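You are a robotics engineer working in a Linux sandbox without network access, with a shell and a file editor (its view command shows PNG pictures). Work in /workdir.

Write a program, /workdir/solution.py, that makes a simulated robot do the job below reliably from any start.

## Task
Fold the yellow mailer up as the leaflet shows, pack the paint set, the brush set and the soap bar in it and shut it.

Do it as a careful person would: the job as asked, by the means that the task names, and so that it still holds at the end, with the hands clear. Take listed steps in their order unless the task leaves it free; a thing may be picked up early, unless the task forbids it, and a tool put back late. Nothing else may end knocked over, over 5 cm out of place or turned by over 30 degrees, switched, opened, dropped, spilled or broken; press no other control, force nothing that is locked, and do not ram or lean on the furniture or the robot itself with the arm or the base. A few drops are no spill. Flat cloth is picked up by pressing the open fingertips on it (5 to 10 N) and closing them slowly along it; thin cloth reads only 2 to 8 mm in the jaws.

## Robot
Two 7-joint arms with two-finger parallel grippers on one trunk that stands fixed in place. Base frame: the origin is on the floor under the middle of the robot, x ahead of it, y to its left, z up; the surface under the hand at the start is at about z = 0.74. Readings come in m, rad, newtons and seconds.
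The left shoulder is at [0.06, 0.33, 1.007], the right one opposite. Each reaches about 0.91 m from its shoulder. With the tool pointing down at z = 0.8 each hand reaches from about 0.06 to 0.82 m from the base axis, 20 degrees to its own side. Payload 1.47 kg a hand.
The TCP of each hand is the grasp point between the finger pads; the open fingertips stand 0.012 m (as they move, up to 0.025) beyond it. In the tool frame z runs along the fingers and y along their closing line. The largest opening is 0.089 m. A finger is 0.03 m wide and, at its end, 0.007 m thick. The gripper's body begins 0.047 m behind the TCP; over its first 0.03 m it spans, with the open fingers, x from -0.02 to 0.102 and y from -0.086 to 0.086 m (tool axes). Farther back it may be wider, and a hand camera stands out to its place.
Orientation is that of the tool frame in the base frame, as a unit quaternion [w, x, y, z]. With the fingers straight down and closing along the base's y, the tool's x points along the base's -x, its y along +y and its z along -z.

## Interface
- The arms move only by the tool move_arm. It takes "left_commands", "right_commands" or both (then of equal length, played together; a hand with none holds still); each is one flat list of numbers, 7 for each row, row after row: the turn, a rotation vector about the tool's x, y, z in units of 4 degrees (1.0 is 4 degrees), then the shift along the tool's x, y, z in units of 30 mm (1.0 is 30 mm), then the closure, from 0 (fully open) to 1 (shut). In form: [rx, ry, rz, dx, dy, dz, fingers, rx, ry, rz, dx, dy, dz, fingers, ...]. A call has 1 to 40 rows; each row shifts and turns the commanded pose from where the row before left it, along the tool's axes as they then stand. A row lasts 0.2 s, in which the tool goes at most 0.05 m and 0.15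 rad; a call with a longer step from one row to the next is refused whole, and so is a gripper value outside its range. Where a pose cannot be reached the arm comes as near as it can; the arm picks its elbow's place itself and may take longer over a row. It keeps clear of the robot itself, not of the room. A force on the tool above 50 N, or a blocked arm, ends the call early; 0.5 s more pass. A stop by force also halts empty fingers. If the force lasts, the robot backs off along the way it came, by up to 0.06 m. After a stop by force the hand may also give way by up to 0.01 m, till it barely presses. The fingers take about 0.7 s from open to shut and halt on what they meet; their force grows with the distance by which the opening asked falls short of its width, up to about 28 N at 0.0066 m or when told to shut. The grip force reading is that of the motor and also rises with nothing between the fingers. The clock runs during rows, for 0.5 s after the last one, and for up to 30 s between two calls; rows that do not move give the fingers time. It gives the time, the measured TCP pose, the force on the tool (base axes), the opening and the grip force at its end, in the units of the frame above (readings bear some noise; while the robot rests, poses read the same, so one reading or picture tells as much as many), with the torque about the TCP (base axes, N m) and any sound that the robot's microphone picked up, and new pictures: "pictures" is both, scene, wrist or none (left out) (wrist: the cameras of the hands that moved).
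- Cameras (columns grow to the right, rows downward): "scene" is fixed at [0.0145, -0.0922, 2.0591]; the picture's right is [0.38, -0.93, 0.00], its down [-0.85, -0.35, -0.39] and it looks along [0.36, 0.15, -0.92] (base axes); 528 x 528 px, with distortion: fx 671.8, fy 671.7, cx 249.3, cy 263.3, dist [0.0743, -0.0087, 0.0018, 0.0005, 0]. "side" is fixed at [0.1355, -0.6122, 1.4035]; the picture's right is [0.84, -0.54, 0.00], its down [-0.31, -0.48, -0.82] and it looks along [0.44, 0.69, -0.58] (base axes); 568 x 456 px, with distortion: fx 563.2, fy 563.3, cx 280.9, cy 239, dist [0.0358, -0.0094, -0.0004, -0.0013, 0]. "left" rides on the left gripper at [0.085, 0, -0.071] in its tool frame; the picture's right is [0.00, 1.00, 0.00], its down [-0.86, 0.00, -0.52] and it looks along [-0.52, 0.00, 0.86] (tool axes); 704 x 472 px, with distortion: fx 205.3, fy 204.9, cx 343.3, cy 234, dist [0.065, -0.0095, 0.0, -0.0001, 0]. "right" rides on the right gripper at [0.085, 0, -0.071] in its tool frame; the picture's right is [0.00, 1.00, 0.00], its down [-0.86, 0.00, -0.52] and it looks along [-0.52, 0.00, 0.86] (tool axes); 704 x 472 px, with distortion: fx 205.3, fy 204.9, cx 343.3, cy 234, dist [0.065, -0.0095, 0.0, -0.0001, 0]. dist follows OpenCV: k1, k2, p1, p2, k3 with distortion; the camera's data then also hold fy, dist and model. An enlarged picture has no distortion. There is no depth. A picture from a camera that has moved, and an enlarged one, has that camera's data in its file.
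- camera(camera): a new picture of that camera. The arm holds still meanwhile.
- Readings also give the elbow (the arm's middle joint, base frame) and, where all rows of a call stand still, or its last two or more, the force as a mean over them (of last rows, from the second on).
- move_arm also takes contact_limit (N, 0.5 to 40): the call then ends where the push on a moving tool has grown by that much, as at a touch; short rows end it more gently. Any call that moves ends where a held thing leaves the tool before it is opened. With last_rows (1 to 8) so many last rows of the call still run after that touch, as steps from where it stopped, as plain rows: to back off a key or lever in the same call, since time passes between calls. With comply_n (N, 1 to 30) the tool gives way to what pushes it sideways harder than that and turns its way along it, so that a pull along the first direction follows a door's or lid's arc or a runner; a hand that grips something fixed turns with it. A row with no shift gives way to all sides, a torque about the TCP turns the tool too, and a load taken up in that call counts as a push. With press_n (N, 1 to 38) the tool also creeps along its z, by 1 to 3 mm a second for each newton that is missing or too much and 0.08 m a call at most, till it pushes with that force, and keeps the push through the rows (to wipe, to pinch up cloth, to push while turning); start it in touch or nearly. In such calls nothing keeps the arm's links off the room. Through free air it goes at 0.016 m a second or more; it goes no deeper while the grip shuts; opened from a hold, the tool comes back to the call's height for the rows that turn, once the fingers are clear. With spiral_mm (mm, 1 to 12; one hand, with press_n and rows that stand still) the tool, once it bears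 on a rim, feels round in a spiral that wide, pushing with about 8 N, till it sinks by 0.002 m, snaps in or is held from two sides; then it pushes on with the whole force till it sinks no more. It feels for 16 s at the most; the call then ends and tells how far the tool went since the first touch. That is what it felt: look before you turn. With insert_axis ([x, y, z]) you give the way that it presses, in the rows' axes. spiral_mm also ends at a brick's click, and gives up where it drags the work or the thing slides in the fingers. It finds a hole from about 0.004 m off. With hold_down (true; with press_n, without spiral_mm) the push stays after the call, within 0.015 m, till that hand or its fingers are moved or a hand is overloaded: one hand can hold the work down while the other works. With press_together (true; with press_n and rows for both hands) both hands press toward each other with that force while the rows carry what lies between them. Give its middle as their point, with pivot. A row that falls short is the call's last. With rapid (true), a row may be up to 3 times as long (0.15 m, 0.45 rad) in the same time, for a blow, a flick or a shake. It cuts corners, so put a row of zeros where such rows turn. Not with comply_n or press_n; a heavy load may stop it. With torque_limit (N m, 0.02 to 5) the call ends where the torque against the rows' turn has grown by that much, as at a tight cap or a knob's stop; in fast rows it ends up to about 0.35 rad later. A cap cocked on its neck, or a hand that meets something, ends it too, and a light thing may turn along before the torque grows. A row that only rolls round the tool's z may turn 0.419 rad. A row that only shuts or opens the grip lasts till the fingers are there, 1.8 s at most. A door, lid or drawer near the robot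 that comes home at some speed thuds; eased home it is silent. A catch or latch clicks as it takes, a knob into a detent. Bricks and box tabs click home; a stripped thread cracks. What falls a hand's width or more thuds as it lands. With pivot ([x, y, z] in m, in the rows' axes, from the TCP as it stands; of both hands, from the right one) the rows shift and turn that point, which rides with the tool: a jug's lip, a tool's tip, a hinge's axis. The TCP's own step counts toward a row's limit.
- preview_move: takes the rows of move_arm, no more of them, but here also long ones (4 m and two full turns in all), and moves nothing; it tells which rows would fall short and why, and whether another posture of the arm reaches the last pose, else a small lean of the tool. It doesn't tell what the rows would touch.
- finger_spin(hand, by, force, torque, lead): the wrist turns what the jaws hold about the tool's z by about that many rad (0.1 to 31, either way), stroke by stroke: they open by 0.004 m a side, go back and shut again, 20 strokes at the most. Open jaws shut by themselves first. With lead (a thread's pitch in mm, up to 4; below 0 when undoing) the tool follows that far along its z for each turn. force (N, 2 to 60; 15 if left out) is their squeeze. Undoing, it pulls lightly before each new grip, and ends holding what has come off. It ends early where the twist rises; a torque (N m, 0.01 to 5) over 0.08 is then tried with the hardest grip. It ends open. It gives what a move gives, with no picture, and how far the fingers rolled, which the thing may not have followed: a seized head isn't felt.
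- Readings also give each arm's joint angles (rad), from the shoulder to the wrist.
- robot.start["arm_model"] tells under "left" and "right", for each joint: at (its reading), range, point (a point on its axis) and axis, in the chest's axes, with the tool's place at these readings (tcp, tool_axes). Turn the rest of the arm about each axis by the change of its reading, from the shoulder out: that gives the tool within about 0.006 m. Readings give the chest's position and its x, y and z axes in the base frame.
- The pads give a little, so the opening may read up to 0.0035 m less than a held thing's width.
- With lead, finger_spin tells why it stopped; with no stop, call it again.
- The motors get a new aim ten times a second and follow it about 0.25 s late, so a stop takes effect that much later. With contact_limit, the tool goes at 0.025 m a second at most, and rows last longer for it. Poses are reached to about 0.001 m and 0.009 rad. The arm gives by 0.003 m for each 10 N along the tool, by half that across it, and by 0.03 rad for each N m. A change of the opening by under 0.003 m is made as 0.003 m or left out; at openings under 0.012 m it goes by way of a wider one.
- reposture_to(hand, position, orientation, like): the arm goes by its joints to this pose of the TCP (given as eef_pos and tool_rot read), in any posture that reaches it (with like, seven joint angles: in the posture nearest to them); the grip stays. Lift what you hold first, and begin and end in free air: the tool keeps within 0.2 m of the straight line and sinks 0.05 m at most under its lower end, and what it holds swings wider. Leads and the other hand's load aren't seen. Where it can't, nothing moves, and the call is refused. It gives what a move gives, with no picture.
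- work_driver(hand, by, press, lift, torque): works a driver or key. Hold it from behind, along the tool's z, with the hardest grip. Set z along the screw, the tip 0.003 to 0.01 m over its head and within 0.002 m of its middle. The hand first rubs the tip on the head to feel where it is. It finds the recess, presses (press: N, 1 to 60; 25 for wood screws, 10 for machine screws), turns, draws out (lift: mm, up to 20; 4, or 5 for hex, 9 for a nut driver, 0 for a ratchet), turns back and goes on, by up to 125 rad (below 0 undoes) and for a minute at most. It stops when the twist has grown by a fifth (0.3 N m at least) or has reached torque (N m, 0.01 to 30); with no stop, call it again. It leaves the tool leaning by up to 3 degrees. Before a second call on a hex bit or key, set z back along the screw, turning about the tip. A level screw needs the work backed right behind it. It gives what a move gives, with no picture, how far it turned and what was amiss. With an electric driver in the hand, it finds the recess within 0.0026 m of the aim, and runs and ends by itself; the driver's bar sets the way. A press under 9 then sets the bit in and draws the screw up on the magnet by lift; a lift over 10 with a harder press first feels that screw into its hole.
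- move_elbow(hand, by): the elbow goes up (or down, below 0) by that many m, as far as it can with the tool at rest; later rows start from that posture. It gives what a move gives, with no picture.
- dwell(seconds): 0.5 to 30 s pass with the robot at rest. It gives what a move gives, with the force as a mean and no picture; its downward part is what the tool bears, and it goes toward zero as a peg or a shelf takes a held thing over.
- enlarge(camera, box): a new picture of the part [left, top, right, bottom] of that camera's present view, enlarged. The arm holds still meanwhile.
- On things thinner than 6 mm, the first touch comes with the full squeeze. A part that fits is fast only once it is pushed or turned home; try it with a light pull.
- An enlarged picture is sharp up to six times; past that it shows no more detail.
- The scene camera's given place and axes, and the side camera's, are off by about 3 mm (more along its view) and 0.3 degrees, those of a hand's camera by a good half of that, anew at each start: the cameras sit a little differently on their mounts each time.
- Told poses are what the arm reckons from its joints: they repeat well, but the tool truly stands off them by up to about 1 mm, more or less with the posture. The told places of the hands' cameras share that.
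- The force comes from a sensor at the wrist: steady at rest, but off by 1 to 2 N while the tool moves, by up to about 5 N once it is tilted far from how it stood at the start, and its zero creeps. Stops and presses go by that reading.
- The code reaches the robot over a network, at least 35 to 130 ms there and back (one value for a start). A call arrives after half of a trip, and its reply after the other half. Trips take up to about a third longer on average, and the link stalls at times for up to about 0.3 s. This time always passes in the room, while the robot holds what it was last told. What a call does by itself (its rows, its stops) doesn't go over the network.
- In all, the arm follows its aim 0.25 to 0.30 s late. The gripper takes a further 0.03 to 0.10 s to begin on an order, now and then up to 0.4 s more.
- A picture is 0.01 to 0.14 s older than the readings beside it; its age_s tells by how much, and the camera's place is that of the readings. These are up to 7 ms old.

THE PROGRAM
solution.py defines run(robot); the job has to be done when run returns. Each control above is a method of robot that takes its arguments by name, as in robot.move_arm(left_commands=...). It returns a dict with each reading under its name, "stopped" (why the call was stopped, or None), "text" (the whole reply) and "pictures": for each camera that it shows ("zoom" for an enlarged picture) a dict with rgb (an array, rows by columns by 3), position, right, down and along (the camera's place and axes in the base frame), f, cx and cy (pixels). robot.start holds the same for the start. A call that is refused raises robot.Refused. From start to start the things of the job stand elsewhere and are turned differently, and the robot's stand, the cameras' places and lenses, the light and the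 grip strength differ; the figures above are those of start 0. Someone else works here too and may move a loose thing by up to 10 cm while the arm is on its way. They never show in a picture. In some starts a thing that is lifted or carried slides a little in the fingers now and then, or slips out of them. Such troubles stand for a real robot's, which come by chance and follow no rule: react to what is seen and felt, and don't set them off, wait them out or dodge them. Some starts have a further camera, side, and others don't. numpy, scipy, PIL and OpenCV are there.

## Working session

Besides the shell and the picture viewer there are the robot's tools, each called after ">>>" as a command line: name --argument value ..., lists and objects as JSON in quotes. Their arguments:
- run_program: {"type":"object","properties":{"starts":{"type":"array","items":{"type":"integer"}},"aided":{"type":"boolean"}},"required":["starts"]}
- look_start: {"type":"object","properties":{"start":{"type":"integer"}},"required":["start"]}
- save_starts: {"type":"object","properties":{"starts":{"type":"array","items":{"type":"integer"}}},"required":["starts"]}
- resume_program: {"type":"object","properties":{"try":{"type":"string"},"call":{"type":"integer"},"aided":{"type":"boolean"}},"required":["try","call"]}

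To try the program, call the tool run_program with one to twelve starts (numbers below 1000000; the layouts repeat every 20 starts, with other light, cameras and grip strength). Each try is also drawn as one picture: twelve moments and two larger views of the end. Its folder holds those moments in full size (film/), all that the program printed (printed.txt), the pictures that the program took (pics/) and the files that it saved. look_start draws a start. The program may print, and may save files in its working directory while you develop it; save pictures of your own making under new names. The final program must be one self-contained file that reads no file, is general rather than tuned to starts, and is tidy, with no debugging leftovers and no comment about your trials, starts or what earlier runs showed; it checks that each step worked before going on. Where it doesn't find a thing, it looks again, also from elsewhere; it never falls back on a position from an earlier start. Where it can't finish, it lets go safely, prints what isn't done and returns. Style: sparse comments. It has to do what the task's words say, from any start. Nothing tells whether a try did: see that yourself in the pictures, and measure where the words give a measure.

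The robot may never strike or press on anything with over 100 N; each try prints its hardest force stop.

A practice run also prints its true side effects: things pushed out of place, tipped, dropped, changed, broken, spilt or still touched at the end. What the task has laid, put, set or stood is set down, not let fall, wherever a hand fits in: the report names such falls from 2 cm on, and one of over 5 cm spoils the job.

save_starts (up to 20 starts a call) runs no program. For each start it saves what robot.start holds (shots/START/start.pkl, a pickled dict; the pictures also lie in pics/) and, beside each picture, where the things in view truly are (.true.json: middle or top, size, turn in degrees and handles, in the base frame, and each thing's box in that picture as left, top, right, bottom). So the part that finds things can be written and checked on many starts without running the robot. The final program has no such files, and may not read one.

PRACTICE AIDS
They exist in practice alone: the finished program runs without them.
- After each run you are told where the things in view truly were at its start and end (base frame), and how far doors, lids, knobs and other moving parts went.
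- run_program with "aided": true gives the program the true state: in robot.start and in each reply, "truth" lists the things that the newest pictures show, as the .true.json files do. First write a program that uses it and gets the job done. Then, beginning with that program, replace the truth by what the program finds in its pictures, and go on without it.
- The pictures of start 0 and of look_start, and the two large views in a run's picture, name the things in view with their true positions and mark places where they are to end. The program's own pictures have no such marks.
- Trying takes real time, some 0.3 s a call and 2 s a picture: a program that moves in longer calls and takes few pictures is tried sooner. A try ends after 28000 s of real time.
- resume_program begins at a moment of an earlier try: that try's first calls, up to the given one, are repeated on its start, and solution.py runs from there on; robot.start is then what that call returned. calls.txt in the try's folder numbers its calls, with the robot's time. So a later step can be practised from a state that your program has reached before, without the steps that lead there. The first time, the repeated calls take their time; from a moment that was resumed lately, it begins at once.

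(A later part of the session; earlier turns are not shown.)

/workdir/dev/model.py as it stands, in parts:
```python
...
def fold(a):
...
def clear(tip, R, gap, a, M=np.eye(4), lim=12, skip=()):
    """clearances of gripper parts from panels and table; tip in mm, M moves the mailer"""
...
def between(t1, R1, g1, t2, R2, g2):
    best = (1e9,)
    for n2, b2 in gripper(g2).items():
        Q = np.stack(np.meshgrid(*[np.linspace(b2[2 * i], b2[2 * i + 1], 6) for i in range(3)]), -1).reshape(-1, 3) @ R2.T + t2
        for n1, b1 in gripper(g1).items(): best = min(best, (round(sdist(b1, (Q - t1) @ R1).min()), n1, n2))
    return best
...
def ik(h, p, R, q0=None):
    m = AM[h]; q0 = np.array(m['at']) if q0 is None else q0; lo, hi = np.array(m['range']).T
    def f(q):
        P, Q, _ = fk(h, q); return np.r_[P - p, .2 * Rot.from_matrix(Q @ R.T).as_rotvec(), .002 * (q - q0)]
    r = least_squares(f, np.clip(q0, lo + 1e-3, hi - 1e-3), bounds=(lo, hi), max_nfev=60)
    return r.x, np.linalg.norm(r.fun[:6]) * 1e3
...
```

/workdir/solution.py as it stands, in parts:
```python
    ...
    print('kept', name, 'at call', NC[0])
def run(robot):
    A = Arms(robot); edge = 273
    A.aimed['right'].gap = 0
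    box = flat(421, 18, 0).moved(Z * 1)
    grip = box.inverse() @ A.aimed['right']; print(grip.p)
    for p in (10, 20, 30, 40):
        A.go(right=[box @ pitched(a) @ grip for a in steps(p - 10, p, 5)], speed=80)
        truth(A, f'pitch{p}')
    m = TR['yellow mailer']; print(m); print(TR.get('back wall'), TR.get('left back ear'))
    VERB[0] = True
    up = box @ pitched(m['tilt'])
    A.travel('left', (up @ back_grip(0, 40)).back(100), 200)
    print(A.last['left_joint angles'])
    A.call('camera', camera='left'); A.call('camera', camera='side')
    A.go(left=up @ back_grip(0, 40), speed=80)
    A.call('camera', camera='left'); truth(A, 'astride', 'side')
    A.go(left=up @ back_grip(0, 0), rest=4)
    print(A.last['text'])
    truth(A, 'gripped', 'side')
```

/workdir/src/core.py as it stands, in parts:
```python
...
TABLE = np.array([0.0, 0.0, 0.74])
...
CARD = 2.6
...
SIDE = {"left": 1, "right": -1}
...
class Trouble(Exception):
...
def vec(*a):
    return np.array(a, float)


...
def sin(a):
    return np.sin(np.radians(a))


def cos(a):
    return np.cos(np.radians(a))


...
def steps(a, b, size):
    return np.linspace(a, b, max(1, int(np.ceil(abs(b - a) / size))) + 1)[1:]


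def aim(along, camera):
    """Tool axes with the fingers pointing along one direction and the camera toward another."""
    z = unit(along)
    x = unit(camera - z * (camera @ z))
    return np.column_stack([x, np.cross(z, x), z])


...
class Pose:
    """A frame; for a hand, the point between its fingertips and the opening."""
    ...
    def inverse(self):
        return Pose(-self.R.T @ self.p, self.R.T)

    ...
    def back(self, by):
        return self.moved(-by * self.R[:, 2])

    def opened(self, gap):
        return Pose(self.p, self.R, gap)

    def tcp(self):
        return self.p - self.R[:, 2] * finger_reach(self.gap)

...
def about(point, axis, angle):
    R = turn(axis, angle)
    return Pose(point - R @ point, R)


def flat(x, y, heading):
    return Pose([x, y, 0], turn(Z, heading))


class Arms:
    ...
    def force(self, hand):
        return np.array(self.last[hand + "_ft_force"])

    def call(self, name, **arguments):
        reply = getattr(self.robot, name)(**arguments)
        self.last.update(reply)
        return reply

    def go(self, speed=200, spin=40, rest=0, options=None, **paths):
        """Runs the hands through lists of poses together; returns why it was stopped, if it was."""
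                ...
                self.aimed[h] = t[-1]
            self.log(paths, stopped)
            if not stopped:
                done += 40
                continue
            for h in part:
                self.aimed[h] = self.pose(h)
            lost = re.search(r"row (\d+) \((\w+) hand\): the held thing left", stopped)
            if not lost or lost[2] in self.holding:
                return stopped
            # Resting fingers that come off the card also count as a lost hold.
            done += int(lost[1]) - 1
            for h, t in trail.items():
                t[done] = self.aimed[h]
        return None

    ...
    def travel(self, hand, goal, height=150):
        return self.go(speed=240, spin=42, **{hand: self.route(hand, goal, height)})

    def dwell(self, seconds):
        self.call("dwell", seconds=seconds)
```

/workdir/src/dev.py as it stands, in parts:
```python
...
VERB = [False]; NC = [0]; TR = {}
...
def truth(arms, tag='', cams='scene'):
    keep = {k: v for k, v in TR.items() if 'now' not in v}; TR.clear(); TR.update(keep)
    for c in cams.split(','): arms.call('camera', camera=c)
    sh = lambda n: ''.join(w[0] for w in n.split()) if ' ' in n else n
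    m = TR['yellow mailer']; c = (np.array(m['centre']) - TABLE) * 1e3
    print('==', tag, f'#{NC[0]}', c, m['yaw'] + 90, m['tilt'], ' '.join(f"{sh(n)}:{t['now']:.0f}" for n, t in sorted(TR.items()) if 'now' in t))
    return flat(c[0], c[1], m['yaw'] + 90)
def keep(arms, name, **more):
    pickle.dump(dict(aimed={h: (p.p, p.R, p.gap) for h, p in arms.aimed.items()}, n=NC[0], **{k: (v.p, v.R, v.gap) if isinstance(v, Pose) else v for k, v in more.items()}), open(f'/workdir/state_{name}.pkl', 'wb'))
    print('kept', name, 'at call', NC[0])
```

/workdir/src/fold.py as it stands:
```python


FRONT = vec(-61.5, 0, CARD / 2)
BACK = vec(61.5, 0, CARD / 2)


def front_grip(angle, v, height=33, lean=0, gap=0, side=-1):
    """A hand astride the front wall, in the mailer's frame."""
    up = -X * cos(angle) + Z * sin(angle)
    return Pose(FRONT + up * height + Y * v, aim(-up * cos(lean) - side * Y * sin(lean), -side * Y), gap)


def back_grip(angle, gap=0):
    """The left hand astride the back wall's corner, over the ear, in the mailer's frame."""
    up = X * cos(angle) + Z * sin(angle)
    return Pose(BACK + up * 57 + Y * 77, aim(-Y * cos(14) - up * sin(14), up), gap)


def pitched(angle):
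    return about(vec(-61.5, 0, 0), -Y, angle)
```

```bash
cd /workdir
python3 - <<'E'
s=open('src/core.py').read()
s=s.replace('''            if not lost or lost[2] in self.holding:
                return stopped
''','''            if not lost and options and "contact_limit" in options and "passed its limit" not in stopped:
                return stopped
            if not lost or lost[2] in self.holding:
                raise Trouble(stopped)
''')
open('src/core.py','w').write(s)
s=open('src/dev.py').read()
s+='''def run(robot):
    A = Arms(robot)
    try: trial(A)
    except Trouble as e: print('TROUBLE', e); truth(A, 'end', 'scene')
'''
open('src/dev.py','w').write(s)
E
cat > /tmp/x2.py <<'E'
def trial(A):
    A.aimed['right'].gap = 0
    box = flat(421, 18, 0)
    grip = box.inverse() @ A.aimed['right']; print(grip.p)
    hinge = box @ FRONT
    def hang(p): return Pose(Z * 362.5 * sin(p)) @ about(hinge, Y, p) @ box
    F0 = A.force('right')
    A.go(right=[hang(p) @ about(FRONT, Y, -p * .3) @ grip for p in steps(0, 28, 4)], speed=120)
    print(A.force('right') - F0)
    truth(A, 'hang'); up = hang(28)
    print(TR['back wall']['centre'], up @ vec(93, 0, 1.3), TR['yellow mailer']['centre'], up.p)
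    VERB[0] = True
    A.travel('left', (up @ back_grip(0, 50)).back(100), 200)
    A.call('camera', camera='left')
    A.go(left=up @ back_grip(0, 50), speed=80)
    A.call('camera', camera='left'); truth(A, 'astride', 'side')
    A.go(left=up @ back_grip(0, 0), rest=4)
    print(A.last['text'][-300:])
    truth(A, 'gripped', 'side')
    # lower together, folding the back wall
    A.go(right=[hang(p) @ about(FRONT, Y, -p * .3) @ grip for p in steps(28, 0, 3)], left=[hang(p) @ back_grip((28 - p) * 2.8) for p in steps(28, 0, 3)], speed=100)
    truth(A, 'down', 'side')
    A.go(right=A.aimed['right'].opened(30), rest=1)
    A.go(right=A.aimed['right'].back(60))
    A.travel('right', Pose([380, -300, 200], aim(-Z, Y), 30))
    truth(A, 'free', 'side')
    print(A.last['left_joint angles'])
    A.go(left=[box @ pitched((a - 78) * .15) @ back_grip(a) for a in steps(78, 136, 6)], speed=100)
    print(A.last['left_joint angles'])
    truth(A, '136', 'side')
    A.dwell(25)
    A.go(left=[box @ pitched(max(0, a - 90) * .18) @ back_grip(a) for a in steps(136, 88, 6)], speed=100)
    A.go(left=A.aimed['left'].opened(40), rest=1)
    A.go(left=A.aimed['left'].back(100))
    truth(A, 'done', 'side,scene')
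E
./mk < /tmp/x2.py
```

```text
(no output)
```

>>> resume_program --try "019_start0" --call 26 --aided true

```text
start 0: the program ran to its end; ended at 214 s after 23 calls; force stops 0; side effects: none; picture: runs/022_start0/film.png
truly, at the start (base frame, m): yellow mailer middle [0.45, 0.025, 0.741], turned -92.0 degrees; paint set middle [0.398, 0.343, 0.749], turned -175.0 degrees; yellow mailer inside top [0.454, 0.025, 0.743], turned -92.0 degrees; brush set middle [0.649, -0.24, 0.748], turned -14.0 degrees; soap bar middle [0.6, 0.2, 0.749], turned 167.0 degrees; yellow mailer left wall top middle [0.454, 0.185, 0.741], turned to 0.0 degrees (shut 90.0, open 0.0); yellow mailer left inner wall middle [0.455, 0.219, 0.741], turned to 0.0 degrees (shut 90.0, open 0.0); yellow mailer left outer wall middle [0.453, 0.15, 0.741], turned to 0.0 degrees (shut 90.0, open 0.0); yellow mailer left front ear middle [0.361, 0.145, 0.741], turned to -0.0 degrees (shut 90.0, open 0.0); yellow mailer right front ear middle [0.354, -0.09, 0.741], turned to -0.0 degrees (shut 90.0, open 0.0); yellow mailer right outer wall middle [0.446, -0.1, 0.741], turned to 0.0 degrees (shut 90.0, open 0.0); yellow mailer right wall top middle [0.445, -0.135, 0.741], turned to 0.0 degrees (shut 90.0, open 0.0); yellow mailer right inner wall middle [0.444, -0.169, 0.741], turned to 0.0 degrees (shut 90.0, open 0.0); yellow mailer left back ear middle [0.545, 0.14, 0.741], turned to 0.0 degrees (shut 90.0, open 0.0); yellow mailer front wall middle [0.357, 0.028, 0.741], turned to 0.0 degrees (shut 90.0, open 0.0); yellow mailer right back ear middle [0.538, -0.095, 0.741], turned to 0.0 degrees (shut 90.0, open 0.0)
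truly, at the end (base frame, m): yellow mailer middle [0.422, 0.02, 0.741], turned -90.0 degrees; paint set middle [0.398, 0.343, 0.749], turned -175.0 degrees; yellow mailer inside top [0.426, 0.02, 0.743], turned -90.0 degrees; brush set middle [0.649, -0.24, 0.748], turned -14.0 degrees; soap bar middle [0.59, 0.178, 0.749], turned 148.0 degrees; yellow mailer left back ear middle [0.49, 0.137, 0.771], turned to -0.5 degrees (shut 90.0, open 0.0); yellow mailer left lid wing middle [0.509, 0.125, 0.863], turned to -0.2 degrees (shut 90.0, open 0.0); yellow mailer left inner wall middle [0.422, 0.214, 0.742], turned to -0.0 degrees (shut 90.0, open 0.0); yellow mailer left wall top middle [0.422, 0.18, 0.742], turned to -0.0 degrees (shut 90.0, open 0.0); yellow mailer left outer wall middle [0.422, 0.145, 0.742], turned to 0.1 degrees (shut 90.0, open 0.0); yellow mailer left front ear middle [0.354, 0.137, 0.771], turned to -0.1 degrees (shut 90.0, open 0.0); yellow mailer lid middle [0.509, 0.02, 0.862], turned to 0.5 degrees (shut 90.0, open 0.0); yellow mailer back wall middle [0.49, 0.02, 0.772], turned to 77.7 degrees (shut 90.0, open 0.0); yellow mailer tuck flap middle [0.527, 0.02, 0.948], turned to 0.0 degrees (shut 90.0, open 0.0); yellow mailer front wall middle [0.354, 0.02, 0.772], turned to 78.5 degrees (shut 90.0, open 0.0); yellow mailer right inner wall middle [0.422, -0.174, 0.742], turned to -0.0 degrees (shut 90.0, open 0.0)
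truly, parts that move: yellow mailer left wall top turns from 90 (shut) to 0 (open) degrees: 0 at the start, 0 to 0 on the way, -0 at the end; yellow mailer left inner wall turns from 90 (shut) to 0 (open) degrees: 0 at the start, 0 to 0 on the way, -0 at the end; yellow mailer left outer wall turns from 90 (shut) to 0 (open) degrees: 0 at the start, 0 to 0.6 on the way, 0.1 at the end; yellow mailer left front ear turns from 90 (shut) to 0 (open) degrees: -0 at the start, -0.1 to -0 on the way, -0.1 at the end; yellow mailer right front ear turns from 90 (shut) to 0 (open) degrees: -0 at the start, -0.1 to -0 on the way, -0.1 at the end; yellow mailer right outer wall turns from 90 (shut) to 0 (open) degrees: 0 at the start, 0 to 0.3 on the way, 0.3 at the end; yellow mailer right wall top turns from 90 (shut) to 0 (open) degrees: 0 at the start, 0 to 0 on the way, -0 at the end; yellow mailer right inner wall turns from 90 (shut) to 0 (open) degrees: 0 at the start, 0 to 0 on the way, -0 at the end
[-68.8 -41.6  37.9]
[ 0.  -0.5  0.5]
== hang #2 [413.  18. 144.] 0.0 29 bw:0 fw:69 lfe:-0 liw:-0 low:0 lwt:-0 rbe:0 rfe:-0 riw:-0 row:0 rwt:-0
[0.494, 0.019, 0.839] [495.9  18.   99. ] [0.413, 0.018, 0.884] [413.2  18.  141.5]
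 #3 t165 l [540.5 191.5  76.4] e[ 0.9 -0.4  0.8] a0.4 F[-0.7  2.   0.2] T[0.6 0.  1.3] g49.6 
 #5 t167 l [518.8  94.7  87. ] e[ 0.4 -0.2  0.1] a0.3 F[-0.6  2.3  0.3] T[0.7 0.  1.2] g49.6 
== astride #7 [413.  18. 143.] 0.0 29 bw:0 fw:69 lbe:0 liw:-0 llw:0 low:0 lwt:-0 lid:1 rfe:-0 row:0 rwt:-0
 #8 t168 l [518.7  94.6  87.3] e[ 0.4 -0.3  0.4] a0.3 F[-0.8  1.8  0.3] T[ 0.7 -0.1  1.4] g2.7 
ght_grip_force: 25.4
right_joint angles: [-1.293, 0.072, 2.054, 2.042, 0.035, 1.241, -0.822]
right_elbow: [0.1041, -0.3142, 1.301]
left joints allow a turn about the tool's z of: [2.443, -3.665]
chest position: [-0.0001, 0.0001, 1.0071]
chest axes: [[1.0, 0.0, 0.0], [0.0, 1.0, 0.0], [0.0, 0.0, 1.0]]
== gripped #9 [413.  18. 144.] 0.0 28 bw:0 fw:70 lbe:0 liw:-0 llw:0 low:0 lwt:-0 lid:0 rfe:-0 row:0 rwt:-0
 #10 t174 r [352.  -22.7  38.5] e[-0.2  0.9  0.8] a0.2 F[-1.5 -1.5 -1.9] T[-1.1 -0.1 -1.5] g3.1 
 #10 t174 l [494.6  94.2  58.6] e[ 0.7 -0.6  1.5] a0.1 F[-0.5  2.4  3.9] T[-2.3  2.2  1.1] g3.1 
== down #11 [421.  19.   2.] 0.0 0 bw:78 fw:79 lbe:-0 lfe:-0 liw:-0 llw:0 low:1 lwt:-0 lid:1 rfe:-0 row:0
 #12 t176 r [352.1 -22.2  38.3] e[-0.2  1.4  0.4] a0.2 F[-0.2  0.3 -0.5] T[-0.6 -0.4  0. ] g29.9 
 #13 t177 r [340.2 -22.6  97.1] e[-0.5  0.6  0.3] a0.4 F[-0.4  0.1 -0.4] T[-0.3 -0.6  0. ] g29.9 
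 #14 t180 r [ 379.3 -299.3  201.7] e[-0.8  0.7  1.7] a0.3 F[-0.3  0.1 -0.1] T[-0.3 -0.4  0. ] g29.9 
== free #15 [420.  19.   2.] 0.0 0 bw:78 fw:79 lbe:-0 lfe:-0 liw:-0 llw:0 low:1 lwt:-0 lid:1 rlw:0 tf:0
[-0.038, 0.614, 0.01, 2.126, 1.398, 1.375, -2.524]
 #16 t183 l [435.3  94.6  53.8] e[ 0.9 -0.2  1.1] a0.1 F[0.3 1.2 2.4] T[-0.7  1.2  0.4] g3.1 
[-1.475, 1.576, 1.077, 2.618, 0.047, 0.194, -3.058]
== 136 #17 [422.  20.  11.] 0.0 9 bw:136 fw:78 lbe:-1 lfe:-0 liw:-0 llw:-0 low:0 lwt:-0 lid:1 rlw:0 tf:0
 #19 t211 l [484.7  94.1  58.9] e[ 0.3 -0.7  0.6] a0.4 F[-0.5  0.5  1.9] T[-0.9 -0.1  1.1] g3.1 
 #20 t212 l [485.   94.8  58. ] e[ 0.6 -0.3 -0.1] a0.4 F[-0.7  1.5  0.1] T[-0.8 -0.2  0.8] g40.1 
 #21 t213 l [484.9 191.6  83.3] e[-0.4 -0.5  1. ] a0.4 F[-1.   1.5  0.1] T[-0.8 -0.3  1.1] g40.1 
== done #23 [422.  20.   1.] 0.0 0 bw:78 fw:78 lbe:-0 lfe:-0 liw:-0 llw:-0 low:0 lwt:-0 lid:0 riw:-0 tf:0
```

```bash
cd /workdir; tail -3 runs/022_start0/calls.txt; python3 - <<'E'
s=open('src/fold.py').read()
s=s.replace("-side * Y), gap)","side * Y), gap)")
s+='''

def leading(R, toward):
    """How far the corner of the shut fingertips stands out in a direction."""
    return np.abs(toward @ R[:, :2]) @ [16, 7]


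def ear_push(side, end, angle, wall=80):
    """Shut fingertips against an ear's outer face; end is -1 at the front wall and 1 at the back wall."""
    up = end * X * cos(wall) + Z * sin(wall)
    inward = -end * X * sin(wall) + Z * cos(wall)
    along = side * Y * cos(angle) + inward * sin(angle)
    outer = side * Y * sin(angle) - inward * cos(angle)
    R = aim(-Z - side * Y * 0.7 + X * max(end, 0) * 0.2, side * Y)
    touch = vec(end * 61.5, side * 90.3, CARD / 2) + up * 32 + along * 38
    return Pose(touch + outer * (leading(R, outer) + CARD / 2), R, 0)
'''
open('src/fold.py','w').write(s)
E
cat > /tmp/t.py <<'E'
exec(open('/workdir/dev/model.py').read()); exec(open('/workdir/src/core.py').read()); exec(open('/workdir/src/fold.py').read())
H=front_grip(82,-45,lean=15)
for end,n in((1,'bearL'),(-1,'fearL')):
  for e in (-15,0,30,60,90,120,145,160):
    P=ear_push(1,end,e); a={'front':80,'back':80,n:max(e,0)}
    if end<0: a['bearL']=80
    print(end,e,P.p.round(),clear(P.p,P.R,0,a,lim=8),between(P.p,P.R,0,H.p,H.R,2.6))
E
python3 /tmp/t.py
```

```text
47 213.3 s move_arm
48 213.4 s camera
49 213.5 s camera
1 -15 [ 84. 125.  30.] rib-1/bearL:-5 pad-1/bearL:-1 box/wingL:2 pad1/bearL:6 (177, 'box', 'box')
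1 0 [ 78. 128.  31.] pad-1/bearL:-5 rib-1/bearL:-3 pad1/bearL:0 (177, 'box', 'box')
1 30 [ 62. 131.  34.] rib-1/bearL:-0 pad-1/bearL:0 pad1/bearL:6 (172, 'box', 'box')
1 60 [ 43. 125.  37.] pad-1/bearL:1 pad1/bearL:4 rib-1/bearL:6 body/wingL:6 (159, 'box', 'box')
1 90 [ 30. 105.  39.] pad1/bearL:0 pad-1/bearL:0 (136, 'box', 'box')
1 120 [28. 84. 40.] pad1/bearL:0 pad-1/bearL:3 rib1/bearL:7 (115, 'box', 'box')
1 145 [36. 66. 38.] knuck1/wingL:-3 body/wingL:-1 pad1/bearL:0 rib1/bearL:2 knuck1/lid:4 pad-1/bearL:5 (102, 'box', 'box')
1 160 [46. 58. 37.] knuck1/wingL:-10 body/wingL:-9 knuck1/lid:-6 body/lid:-3 rib1/bearL:-1 link1/wingL:-0 pad1/bearL:0 link1/lid:2 pad-1/bearL:6 link1/back:7 rib1/back:8 (100, 'box', 'box')
-1 -15 [-86. 124.  29.] rib1/fearL:0 pad1/fearL:6 (141, 'pad-1', 'pad1')
-1 0 [-77. 128.  31.] rib1/fearL:-3 pad1/fearL:-3 pad-1/fearL:4 (145, 'pad-1', 'pad-1')
-1 30 [-61. 131.  34.] rib1/fearL:-0 pad1/fearL:0 pad-1/fearL:6 (147, 'pad-1', 'pad-1')
-1 60 [-43. 124.  37.] pad1/fearL:0 pad-1/fearL:4 rib1/fearL:6 (141, 'pad-1', 'pad-1')
-1 90 [-30. 105.  39.] pad-1/fearL:0 pad1/fearL:0 (123, 'pad-1', 'pad-1')
-1 120 [-27.  85.  40.] pad-1/fearL:0 pad1/fearL:4 rib-1/fearL:6 (104, 'pad-1', 'pad-1')
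-1 145 [-35.  67.  38.] pad-1/fearL:0 rib-1/fearL:1 pad1/fearL:6 (85, 'pad-1', 'pad-1')
-1 160 [-44.  58.  37.] rib-1/fearL:-1 pad-1/fearL:0 link-1/front:2 link-1/fearL:5 pad1/fearL:7 (75, 'pad-1', 'pad-1')
```

```bash
cd /workdir; sed -i 's/X \* max(end, 0) \* 0.2, side/X * max(end, 0) * (angle - 30) \/ 330, side/' src/fold.py
cat > /tmp/x3.py <<'E'
def take_front(A, box, hand, angle=82):
    k = SIDE[hand]
    A.travel(hand, box @ front_grip(angle, 42 * k, lean=12, gap=40, side=k).back(50), 130)
    A.go(**{hand: box @ front_grip(angle, 42 * k, lean=12, gap=40, side=k)}, speed=120)
    A.go(**{hand: box @ front_grip(angle, 42 * k, lean=12, side=k)}, rest=3)
def leave(A, hand, by=60, gap=30):
    A.go(**{hand: A.aimed[hand].opened(gap)}, rest=1)
    A.go(**{hand: A.aimed[hand].back(by)})
def ears(A, box, hand, most):
    k = SIDE[hand]
    for end in (1, -1):
        first = box @ ear_push(k, end, -20)
        A.travel(hand, first.back(60), 110)
        A.go(**{hand: [first] + [box @ ear_push(k, end, a) for a in steps(-20, most[end], 12)]}, speed=70, rest=2)
        truth(A, f'ear{end}', 'side')
        A.go(**{hand: [box @ ear_push(k, end, most[end] - 30), (box @ ear_push(k, end, most[end] - 30)).back(70)]}, speed=100)
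def trial(A):
    box = flat(422, 20, 0)
    take_front(A, box, 'right')
    ears(A, box, 'left', {1: 155, -1: 145})
    A.travel('left', Pose([400, 280, 170], aim(-Z, Y), 0), 130)
    box = truth(A, 'left ears', 'side,scene')
    leave(A, 'right')
    A.travel('right', Pose([400, -250, 170], aim(-Z, -Y), 0), 130)
    take_front(A, box, 'left')
    ears(A, box, 'right', {1: 155, -1: 145})
    A.travel('right', Pose([400, -300, 170], aim(-Z, -Y), 0), 130)
    box = truth(A, 'right ears', 'side,scene')
E
./mk < /tmp/x3.py
```

```text
(no output)
```

>>> resume_program --try "022_start0" --call 47 --aided true

```text
start 0: the program ran to its end; ended at 275 s after 31 calls; force stops 0; side effects: kit box front is still touched; picture: runs/023_start0/film.png
truly, at the start (base frame, m): yellow mailer middle [0.45, 0.025, 0.741], turned -92.0 degrees; paint set middle [0.398, 0.343, 0.749], turned -175.0 degrees; yellow mailer inside top [0.454, 0.025, 0.743], turned -92.0 degrees; brush set middle [0.649, -0.24, 0.748], turned -14.0 degrees; soap bar middle [0.6, 0.2, 0.749], turned 167.0 degrees; yellow mailer left wall top middle [0.454, 0.185, 0.741], turned to 0.0 degrees (shut 90.0, open 0.0); yellow mailer left inner wall middle [0.455, 0.219, 0.741], turned to 0.0 degrees (shut 90.0, open 0.0); yellow mailer left outer wall middle [0.453, 0.15, 0.741], turned to 0.0 degrees (shut 90.0, open 0.0); yellow mailer left front ear middle [0.361, 0.145, 0.741], turned to -0.0 degrees (shut 90.0, open 0.0); yellow mailer right front ear middle [0.354, -0.09, 0.741], turned to -0.0 degrees (shut 90.0, open 0.0); yellow mailer right outer wall middle [0.446, -0.1, 0.741], turned to 0.0 degrees (shut 90.0, open 0.0); yellow mailer right wall top middle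 [0.445, -0.135, 0.741], turned to 0.0 degrees (shut 90.0, open 0.0); yellow mailer right inner wall middle [0.444, -0.169, 0.741], turned to 0.0 degrees (shut 90.0, open 0.0); yellow mailer left back ear middle [0.545, 0.14, 0.741], turned to 0.0 degrees (shut 90.0, open 0.0); yellow mailer front wall middle [0.357, 0.028, 0.741], turned to 0.0 degrees (shut 90.0, open 0.0); yellow mailer right back ear middle [0.538, -0.095, 0.741], turned to 0.0 degrees (shut 90.0, open 0.0)
truly, at the end (base frame, m): yellow mailer middle [0.422, 0.005, 0.743], turned -90.0 degrees; paint set middle [0.398, 0.343, 0.749], turned -175.0 degrees; yellow mailer inside top [0.426, 0.005, 0.745], turned -90.0 degrees; brush set middle [0.649, -0.24, 0.748], turned -14.0 degrees; soap bar middle [0.59, 0.178, 0.749], turned 148.0 degrees; yellow mailer front wall middle [0.357, 0.006, 0.774], turned to 81.8 degrees (shut 90.0, open 0.0); yellow mailer left front ear middle [0.382, 0.107, 0.775], turned to 64.9 degrees (shut 90.0, open 0.0); yellow mailer left outer wall middle [0.423, 0.13, 0.742], turned to 1.0 degrees (shut 90.0, open 0.0); yellow mailer left wall top middle [0.423, 0.165, 0.742], turned to 0.7 degrees (shut 90.0, open 0.0); yellow mailer right front ear middle [0.382, -0.092, 0.779], turned to 73.7 degrees (shut 90.0, open 0.0); yellow mailer back wall middle [0.493, 0.005, 0.773], turned to 73.0 degrees (shut 90.0, open 0.0); yellow mailer left back ear middle [0.484, 0.121, 0.773], turned to 20.0 degrees (shut 90.0, open 0.0); yellow mailer left inner wall middle [0.423, 0.199, 0.743], turned to 0.8 degrees (shut 90.0, open 0.0); yellow mailer lid middle [0.52, 0.007, 0.861], turned to -0.0 degrees (shut 90.0, open 0.0); yellow mailer right back ear middle [0.467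, -0.093, 0.781], turned to 72.2 degrees (shut 90.0, open 0.0); yellow mailer left lid wing middle [0.521, 0.112, 0.86], turned to 0.2 degrees (shut 90.0, open 0.0)
truly, parts that move: yellow mailer left wall top turns from 90 (shut) to 0 (open) degrees: 0 at the start, 0 to 7.6 on the way, 0.7 at the end; yellow mailer left inner wall turns from 90 (shut) to 0 (open) degrees: 0 at the start, 0 to 1.3 on the way, 0.8 at the end; yellow mailer left outer wall turns from 90 (shut) to 0 (open) degrees: 0 at the start, -11.2 to 1.1 on the way, 1 at the end; yellow mailer left front ear turns from 90 (shut) to 0 (open) degrees: -0 at the start, -0.1 to 127.7 on the way, 64.9 at the end; yellow mailer right front ear turns from 90 (shut) to 0 (open) degrees: -0 at the start, -0.1 to 143.4 on the way, 73.7 at the end; yellow mailer right outer wall turns from 90 (shut) to 0 (open) degrees: 0 at the start, -0.7 to 2.3 on the way, -0.7 at the end; yellow mailer right wall top turns from 90 (shut) to 0 (open) degrees: 0 at the start, 0 to 1.3 on the way, 0.9 at the end; yellow mailer right inner wall turns from 90 (shut) to 0 (open) degrees: 0 at the start, 0 to 0.9 on the way, 0.9 at the end
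 #5 t233 l [477.8  95.5  40.2] e[11.4 16.   3.1] a1.9 F[11.2 27.2  9.6] T[-4.5  0.3 -0.8] g0.0 
== ear1 #6 [419. -17.   6.] -7.0 3 bw:103 fw:85 lbe:44 lfe:-0 liw:1 llw:12 low:-11 lwt:8 lid:1 rfe:0 row:2
== ear-1 #10 [421.   6.  10.] 0.0 4 bw:76 fw:80 lbe:20 lfe:128 liw:1 llw:0 low:-2 lwt:1 rfe:0 row:2 rwt:1
== left ears #14 [422.   5.  10.] 0.0 4 bw:76 fw:80 lfe:65 liw:1 low:-2 lid:-0 rbe:-1 rfe:0 riw:0 row:2 rwt:1
== ear1 #23 [425.  10.   3.] 1.0 1 bw:73 fw:82 lfe:65 low:1 lid:2 rbe:140 rfe:0 riw:1 rlw:77 row:-1 rwt:1
== ear-1 #27 [422.   5.   3.] 0.0 1 bw:73 fw:82 lfe:65 low:1 lwt:1 rbe:72 rfe:143 riw:1 rlw:38 row:-1 rwt:1
== right ears #31 [422.   5.   3.] 0.0 1 bw:73 fw:82 lbe:20 lfe:65 liw:1 llw:0 low:1 lwt:1 lid:-0 rbe:72 rfe:74
```

```bash
cd /workdir; sed -i 's/aim(-Z - side \* Y \* 0.7 + X \* max(end, 0) \* (angle - 30) \/ 330/aim(-Z - side * Y + X * max(end, 0) * min(angle + 20, 120) \/ 300/; s/up \* 32 + along/up * 34 + along/' src/fold.py; grep -n "R = aim" src/fold.py; sed -i 's/(-15,0,30,60,90,120,145,160)/(-20,0,30,60,90,120,160)/; s/lim=8)/lim=12,skip=("pad","rib"))/; s/,between.*/)/' /tmp/t.py; python3 /tmp/t.py
python3 - <<'E'
s=open('/tmp/x3.py').read()
s=s.replace("{1: 155, -1: 145}","{1: 165, -1: 152}").replace("speed=70, rest=2)","speed=70, rest=10)")
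s+='''    keep(A, 'ears')
    grip = box.inverse() @ A.aimed['left']
    for k in (-1, 1):
        rolls = [box @ about(vec(0, 93 * k, 0), -k * X, a) @ grip for a in np.linspace(0, 64, 9)]
        A.go(left=rolls[1:], speed=120, rest=3)
        truth(A, f'rolled{k}', 'side,scene')
        A.go(left=rolls[::-1][1:], speed=120)
    truth(A, 'back', 'side,scene')
    leave(A, 'left')
    A.travel('left', Pose([400, 280, 170], aim(-Z, Y), 0), 130)
    truth(A, 'free', 'side,scene')
'''
open('/tmp/x3.py','w').write(s)
E
./mk < /tmp/x3.py
```

```text
34:    R = aim(-Z - side * Y + X * max(end, 0) * min(angle + 20, 120) / 300, side * Y)
1 -20 [ 89. 123.  31.] 
1 0 [ 78. 128.  33.] 
1 30 [ 62. 131.  36.] 
1 60 [ 43. 124.  39.] 
1 90 [ 30. 103.  41.] 
1 120 [29. 81. 42.] 
1 160 [47. 57. 38.] knuck1/wingL:-5 body/wingL:-3 link1/wingL:4 knuck1/lid:6 link1/lid:9 link1/back:10 link1/bearL:12
-1 -20 [-89. 123.  31.] 
-1 0 [-77. 128.  33.] 
-1 30 [-61. 131.  36.] 
-1 60 [-43. 123.  39.] 
-1 90 [-30. 103.  41.] 
-1 120 [-28.  83.  42.] 
-1 160 [-46.  58.  39.] link-1/front:2 link-1/fearL:4
```

>>> resume_program --try "022_start0" --call 47 --aided true

```text
start 0: the program ran to its end; ended at 293 s after 37 calls; force stops 1, the hardest at 50 N; side effects: kit box front is still touched; picture: runs/024_start0/film.png
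truly, at the start (base frame, m): yellow mailer middle [0.45, 0.025, 0.741], turned -92.0 degrees; paint set middle [0.398, 0.343, 0.749], turned -175.0 degrees; yellow mailer inside top [0.454, 0.025, 0.743], turned -92.0 degrees; brush set middle [0.649, -0.24, 0.748], turned -14.0 degrees; soap bar middle [0.6, 0.2, 0.749], turned 167.0 degrees; yellow mailer left wall top middle [0.454, 0.185, 0.741], turned to 0.0 degrees (shut 90.0, open 0.0); yellow mailer left inner wall middle [0.455, 0.219, 0.741], turned to 0.0 degrees (shut 90.0, open 0.0); yellow mailer left outer wall middle [0.453, 0.15, 0.741], turned to 0.0 degrees (shut 90.0, open 0.0); yellow mailer left front ear middle [0.361, 0.145, 0.741], turned to -0.0 degrees (shut 90.0, open 0.0); yellow mailer right front ear middle [0.354, -0.09, 0.741], turned to -0.0 degrees (shut 90.0, open 0.0); yellow mailer right outer wall middle [0.446, -0.1, 0.741], turned to 0.0 degrees (shut 90.0, open 0.0); yellow mailer right wall top middle [0.445, -0.135, 0.741], turned to 0.0 degrees (shut 90.0, open 0.0); yellow mailer right inner wall middle [0.444, -0.169, 0.741], turned to 0.0 degrees (shut 90.0, open 0.0); yellow mailer left back ear middle [0.545, 0.14, 0.741], turned to 0.0 degrees (shut 90.0, open 0.0); yellow mailer front wall middle [0.357, 0.028, 0.741], turned to 0.0 degrees (shut 90.0, open 0.0); yellow mailer right back ear middle [0.538, -0.095, 0.741], turned to 0.0 degrees (shut 90.0, open 0.0)
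truly, at the end (base frame, m): yellow mailer middle [0.422, 0.06, 0.821], turned -91.0 degrees; paint set middle [0.398, 0.343, 0.749], turned -175.0 degrees; yellow mailer inside top [0.426, 0.061, 0.822], turned -91.0 degrees; brush set middle [0.649, -0.24, 0.748], turned -14.0 degrees; soap bar middle [0.59, 0.178, 0.749], turned 148.0 degrees; yellow mailer front wall middle [0.357, 0.087, 0.838], turned to 81.3 degrees (shut 90.0, open 0.0); yellow mailer left front ear middle [0.384, 0.14, 0.761], turned to 81.5 degrees (shut 90.0, open 0.0); yellow mailer left outer wall middle [0.423, 0.143, 0.742], turned to 55.5 degrees (shut 90.0, open 0.0); yellow mailer left wall top middle [0.424, 0.178, 0.742], turned to 0.7 degrees (shut 90.0, open 0.0); yellow mailer left inner wall middle [0.424, 0.212, 0.742], turned to 0.7 degrees (shut 90.0, open 0.0); yellow mailer left back ear middle [0.471, 0.144, 0.761], turned to 76.8 degrees (shut 90.0, open 0.0); yellow mailer right front ear middle [0.383, 0.038, 0.918], turned to 82.5 degrees (shut 90.0, open 0.0); yellow mailer back wall middle [0.496, 0.084, 0.837], turned to 68.3 degrees (shut 90.0, open 0.0); yellow mailer right back ear middle [0.47, 0.04, 0.921], turned to 80.5 degrees (shut 90.0, open 0.0); yellow mailer right outer wall middle [0.422, 0.007, 0.931], turned to 28.0 degrees (shut 90.0, open 0.0); yellow mailer lid middle [0.531, 0.155, 0.884], turned to -0.6 degrees (shut 90.0, open 0.0)
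truly, parts that move: yellow mailer left wall top turns from 90 (shut) to 0 (open) degrees: 0 at the start, 0 to 0.9 on the way, 0.7 at the end; yellow mailer left inner wall turns from 90 (shut) to 0 (open) degrees: 0 at the start, 0 to 1.2 on the way, 0.7 at the end; yellow mailer left outer wall turns from 90 (shut) to 0 (open) degrees: 0 at the start, -1.6 to 55.5 on the way, 55.5 at the end; yellow mailer left front ear turns from 90 (shut) to 0 (open) degrees: -0 at the start, -0.1 to 149.5 on the way, 81.5 at the end; yellow mailer right front ear turns from 90 (shut) to 0 (open) degrees: -0 at the start, -0.2 to 151.1 on the way, 82.5 at the end; yellow mailer right outer wall turns from 90 (shut) to 0 (open) degrees: 0 at the start, 0 to 63 on the way, 28 at the end; yellow mailer right wall top turns from 90 (shut) to 0 (open) degrees: 0 at the start, 0 to 1.3 on the way, 1.3 at the end; yellow mailer right inner wall turns from 90 (shut) to 0 (open) degrees: 0 at the start, 0 to 0.3 on the way, 0.3 at the end
== ear1 #6 [428.  11.   7.] -4.0 3 bw:84 fw:83 lbe:140 lfe:-0 liw:1 llw:5 low:-2 lwt:1 lid:-0 rfe:-0 row:2
== ear-1 #10 [422.  19.   5.] 0.0 2 bw:74 fw:82 lbe:78 lfe:150 liw:1 llw:1 low:-2 lwt:1 rfe:-0 row:2 rwt:0
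== left ears #14 [422.  19.   5.] 0.0 2 bw:74 fw:82 lbe:78 lfe:82 lid:-0 rbe:-0 rfe:-0 riw:0 rlw:0 row:2 rwt:0
== ear1 #23 [424.  19.   2.] 0.0 0 bw:68 fw:82 lbe:78 lfe:82 low:0 lid:-0 rbe:148 rfe:-0 rlw:1 row:0 rwt:0
== ear-1 #27 [423.  18.   2.] 0.0 0 bw:68 fw:82 lbe:78 lfe:82 low:0 lwt:1 rbe:82 rfe:151 riw:0 row:0 rwt:0
== right ears #31 [423.  19.   2.] 0.0 0 bw:68 fw:82 lbe:78 lfe:82 liw:1 low:0 lwt:1 lid:-0 rbe:82 rfe:83 row:0
kept ears at call 31
== rolled-1 #34 [423. -33.  86.] 1.0 64 bw:68 fw:81 lbe:78 lfe:82 liw:1 low:0 lwt:1 rbe:81 rfe:83 row:63 rwt:1
 #36 t293 l [356.  110.5  64.1] e[  0.1 -10.3   6.2] a6.9 F[-1.3  1.5  0.7] T[-0.2 -0.2  0.7] g2.7 stopped in row 9 (left hand): the force on the tool passed its limit at 50 N (the readings are from after the 
TROUBLE stopped in row 9 (left hand): the force on the tool passed its limit at 50 N (the readings are from after the stop); the commanded pose is now the measured one
== end #37 [422.  60.  81.] -1.0 57 bw:68 fw:81 lbe:77 lfe:82 liw:1 low:56 lwt:1 lid:-1 rbe:80 rfe:82 row:28
```

```bash
cd /workdir; python3 - <<'E'
s=open('src/fold.py').read()
s=s.replace("aim(-Z - side * Y + X * max(end, 0)","aim(-Z - side * Y * 0.8 + X * max(end, 0)").replace("up * 34 + along * 38","up * 17 + along * 45")
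s+='''

def floor_hold(side):
    return Pose([-8, 32 * side, CARD], aim(-Z - side * Y * 0.15, side * Y), 60)


def side_jaws(side, inner, lean, gap):
    """Jaws across a side wall; inner is the inner finger's tip, as (outward, up) from the floor's crease."""
    out = side * Y
    across = out * cos(lean) - Z * sin(lean)
    tip = vec(-6, 93 * side, CARD / 2) + out * inner[0] + Z * inner[1]
    return Pose(tip + across * gap / 2, aim(-out * sin(lean) - Z * cos(lean), -X), gap)


def side_raise(side, angle):
    lean = np.interp(angle, [20, 90], [55, 45])
    return side_jaws(side, (120 * cos(angle) + 7 * sin(angle), 120 * sin(angle) - 7 * cos(angle)), lean, 0)


def side_roll(side, angle):
    lean = np.interp(angle, [60, 90, 120, 150, 175], [45, 30, 15, 5, 0])
    reach = 50
    lift = CARD / 2 + 7 * max(0, cos(angle - lean + 0) * (angle < 90 + lean)) * (angle < 60) * cos(angle * 1.5)
    inner = (-7 * sin(angle / 2) - reach * sin(angle) + lift * cos(angle), 63 + 7 * cos(angle / 2) + reach * cos(angle) + lift * sin(angle))
    outer = np.interp(angle, [60, 90], [10, 1.5])
    return side_jaws(side, inner, lean, max(0, outer - inner[0]) / cos(lean))
'''
open('src/fold.py','w').write(s)
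E
cat > /tmp/t.py <<'E'
exec(open('/workdir/dev/model.py').read()); exec(open('/workdir/src/core.py').read()); exec(open('/workdir/src/fold.py').read())
for end,n in((1,'bearL'),(-1,'fearL')):
  for e in (-20,30,90,120,155):
    P=ear_push(1,end,e); a={'front':80,'back':80,n:max(e,0)}
    if end<0: a['bearL']=80
    print(end,e,P.p.round(),clear(P.p,P.R,0,a,lim=12,skip=('pad','rib')))
H=floor_hold(1); base=dict(front=82,back=82,fearL=82,bearL=82,fearR=90,bearR=90,outerL=25)
print(clear(H.p,H.R,H.gap,base,skip=('pad','rib')))
q=None
for x in (380,530):
  box=flat(x,20,0); q=None
  for f,a in [(side_raise,a) for a in (12,45,90)]+[(side_roll,a) for a in (0,30,60,90,120,150,180)]:
    P=f(-1,a); s=dict(base,outerR=max(a,25)) if f is side_raise else dict(base,outerR=90,topR=a/2,innerR=a/2)
    W=box@P; q,e=ik('right',W.tcp()/1e3+TABLE,W.R,q)
    print(a,P.p.round(),round(P.gap),q.round(1),round(e),*([clear(P.p,P.R,P.gap,s,lim=6),between(P.p,P.R,P.gap,H.p,H.R,H.gap)] if x==380 else []))
E
python3 /tmp/t.py
```

```text
1 -20 [ 89. 129.  14.] link-1/bearL:7 box/wingL:12
1 30 [ 56. 137.  20.] 
1 90 [ 20. 104.  26.] 
1 120 [20. 79. 26.] 
1 155 [39. 53. 23.] knuck1/wingL:1 body/wingL:4 knuck1/lid:8 link1/bearL:9 link1/back:10
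-1 -20 [-89. 129.  14.] link1/fearL:7
-1 30 [-55. 137.  20.] 
-1 90 [-20. 104.  26.] 
-1 120 [-19.  81.  26.] link1/bearL:8
-1 155 [-36.  54.  23.] link-1/fearL:-3 link-1/front:0 knuck1/bearL:6 knuck-1/front:6 knuck-1/fearL:8
knuck-1/front:-4 link-1/front:-1 knuck1/back:1 knuck1/lid:2 body/front:9
12 [  -6. -212.   19.] 0 [ 1.4 -1.2 -2.   2.7 -0.6  0.5 -3.1] 0  (213, 'rib1', 'box')
45 [  -6. -183.   81.] 0 [ 1.4 -1.2 -1.7  2.8 -0.6  0.5 -2.9] 0 rib1/innerR:-3 pad1/innerR:-1 pad-1/innerR:6 (168, 'pad1', 'box')
90 [  -6. -100.  121.] 0 [ 1.7 -1.  -1.5  2.8 -0.5  0.4 -2.5] 0 pad1/innerR:1 rib1/innerR:3 pad-1/innerR:6 (84, 'pad1', 'box')
0 [  -6. -101.  119.] 5 [ 1.7 -1.  -1.5  2.8 -0.5  0.4 -2.5] 0 pad1/innerR:0 rib1/innerR:3 (83, 'pad1', 'box')
30 [ -6. -87. 102.] 45 [ 1.8 -0.9 -1.6  2.8 -0.5  0.3 -2.5] 0 pad1/innerR:3 (55, 'pad1', 'box')
60 [ -6. -75.  68.] 79 [ 2.  -0.9 -1.8  2.7 -0.5  0.1 -2.6] 0 pad1/innerR:-0 (31, 'rib1', 'box')
90 [ -6. -66.  54.] 65 [ 2.2 -0.6 -1.8  2.7 -0.5  0.2 -2.4] 0 pad1/innerR:0 pad-1/outerR:0 pad-1/bearR:3 pad-1/fearR:3 (23, 'knuck1', 'box')
120 [ -6. -69.  37.] 53 [ 2.4 -0.4 -1.8  2.6 -0.5  0.4 -2.2] 0 pad1/innerR:0 pad-1/outerR:0 pad-1/fearR:3 pad-1/bearR:3 (3, 'knuck1', 'box')
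150 [ -6. -77.  22.] 35 [ 2.6 -0.4 -2.   2.5 -0.6  0.5 -2.1] 0 pad1/innerR:0 pad-1/outerR:0 pad-1/bearR:3 pad-1/fearR:3 link-1/topR:4 link-1/outerR:4 pad-1/topR:5 (8, 'knuck1', 'box')
180 [ -6. -90.  14.] 10 [ 2.7 -0.4 -2.1  2.4 -0.6  0.6 -2. ] 0 pad1/innerR:-0 link1/topR:0 link1/innerR:0 link-1/outerR:0 pad-1/outerR:0 link-1/topR:0 pad-1/bearR:3 pad-1/fearR:3 link-1/fearR:3 pad1/bearR:4 pad1/fearR:4 link1/fearR:4 link-1/bearR:5 (22, 'knuck1', 'box')
12 [  -6. -212.   19.] 0 [-1.3  1.4  1.2  2.2 -0.5  0.7 -3.1] 0
45 [  -6. -183.   81.] 0 [-1.3  1.2  1.3  2.2 -0.5  0.7 -2.9] 0
90 [  -6. -100.  121.] 0 [-1.1  1.   1.4  2.2 -0.4  0.6 -2.7] 0
0 [  -6. -101.  119.] 5 [-1.1  1.   1.4  2.2 -0.4  0.6 -2.7] 0
30 [ -6. -87. 102.] 45 [-1.   1.   1.3  2.2 -0.5  0.5 -2.7] 0
60 [ -6. -75.  68.] 79 [-0.9  1.1  1.2  2.2 -0.5  0.4 -2.7] 0
90 [ -6. -66.  54.] 65 [-0.7  0.8  1.1  2.1 -0.5  0.5 -2.5] 0
120 [ -6. -69.  37.] 53 [-0.5  0.7  1.   2.  -0.6  0.6 -2.3] 0
150 [ -6. -77.  22.] 35 [-0.3  0.7  0.9  2.  -0.7  0.8 -2.2] 0
180 [ -6. -90.  14.] 10 [-0.3  0.7  0.9  1.9 -0.7  0.8 -2.2] 0
```

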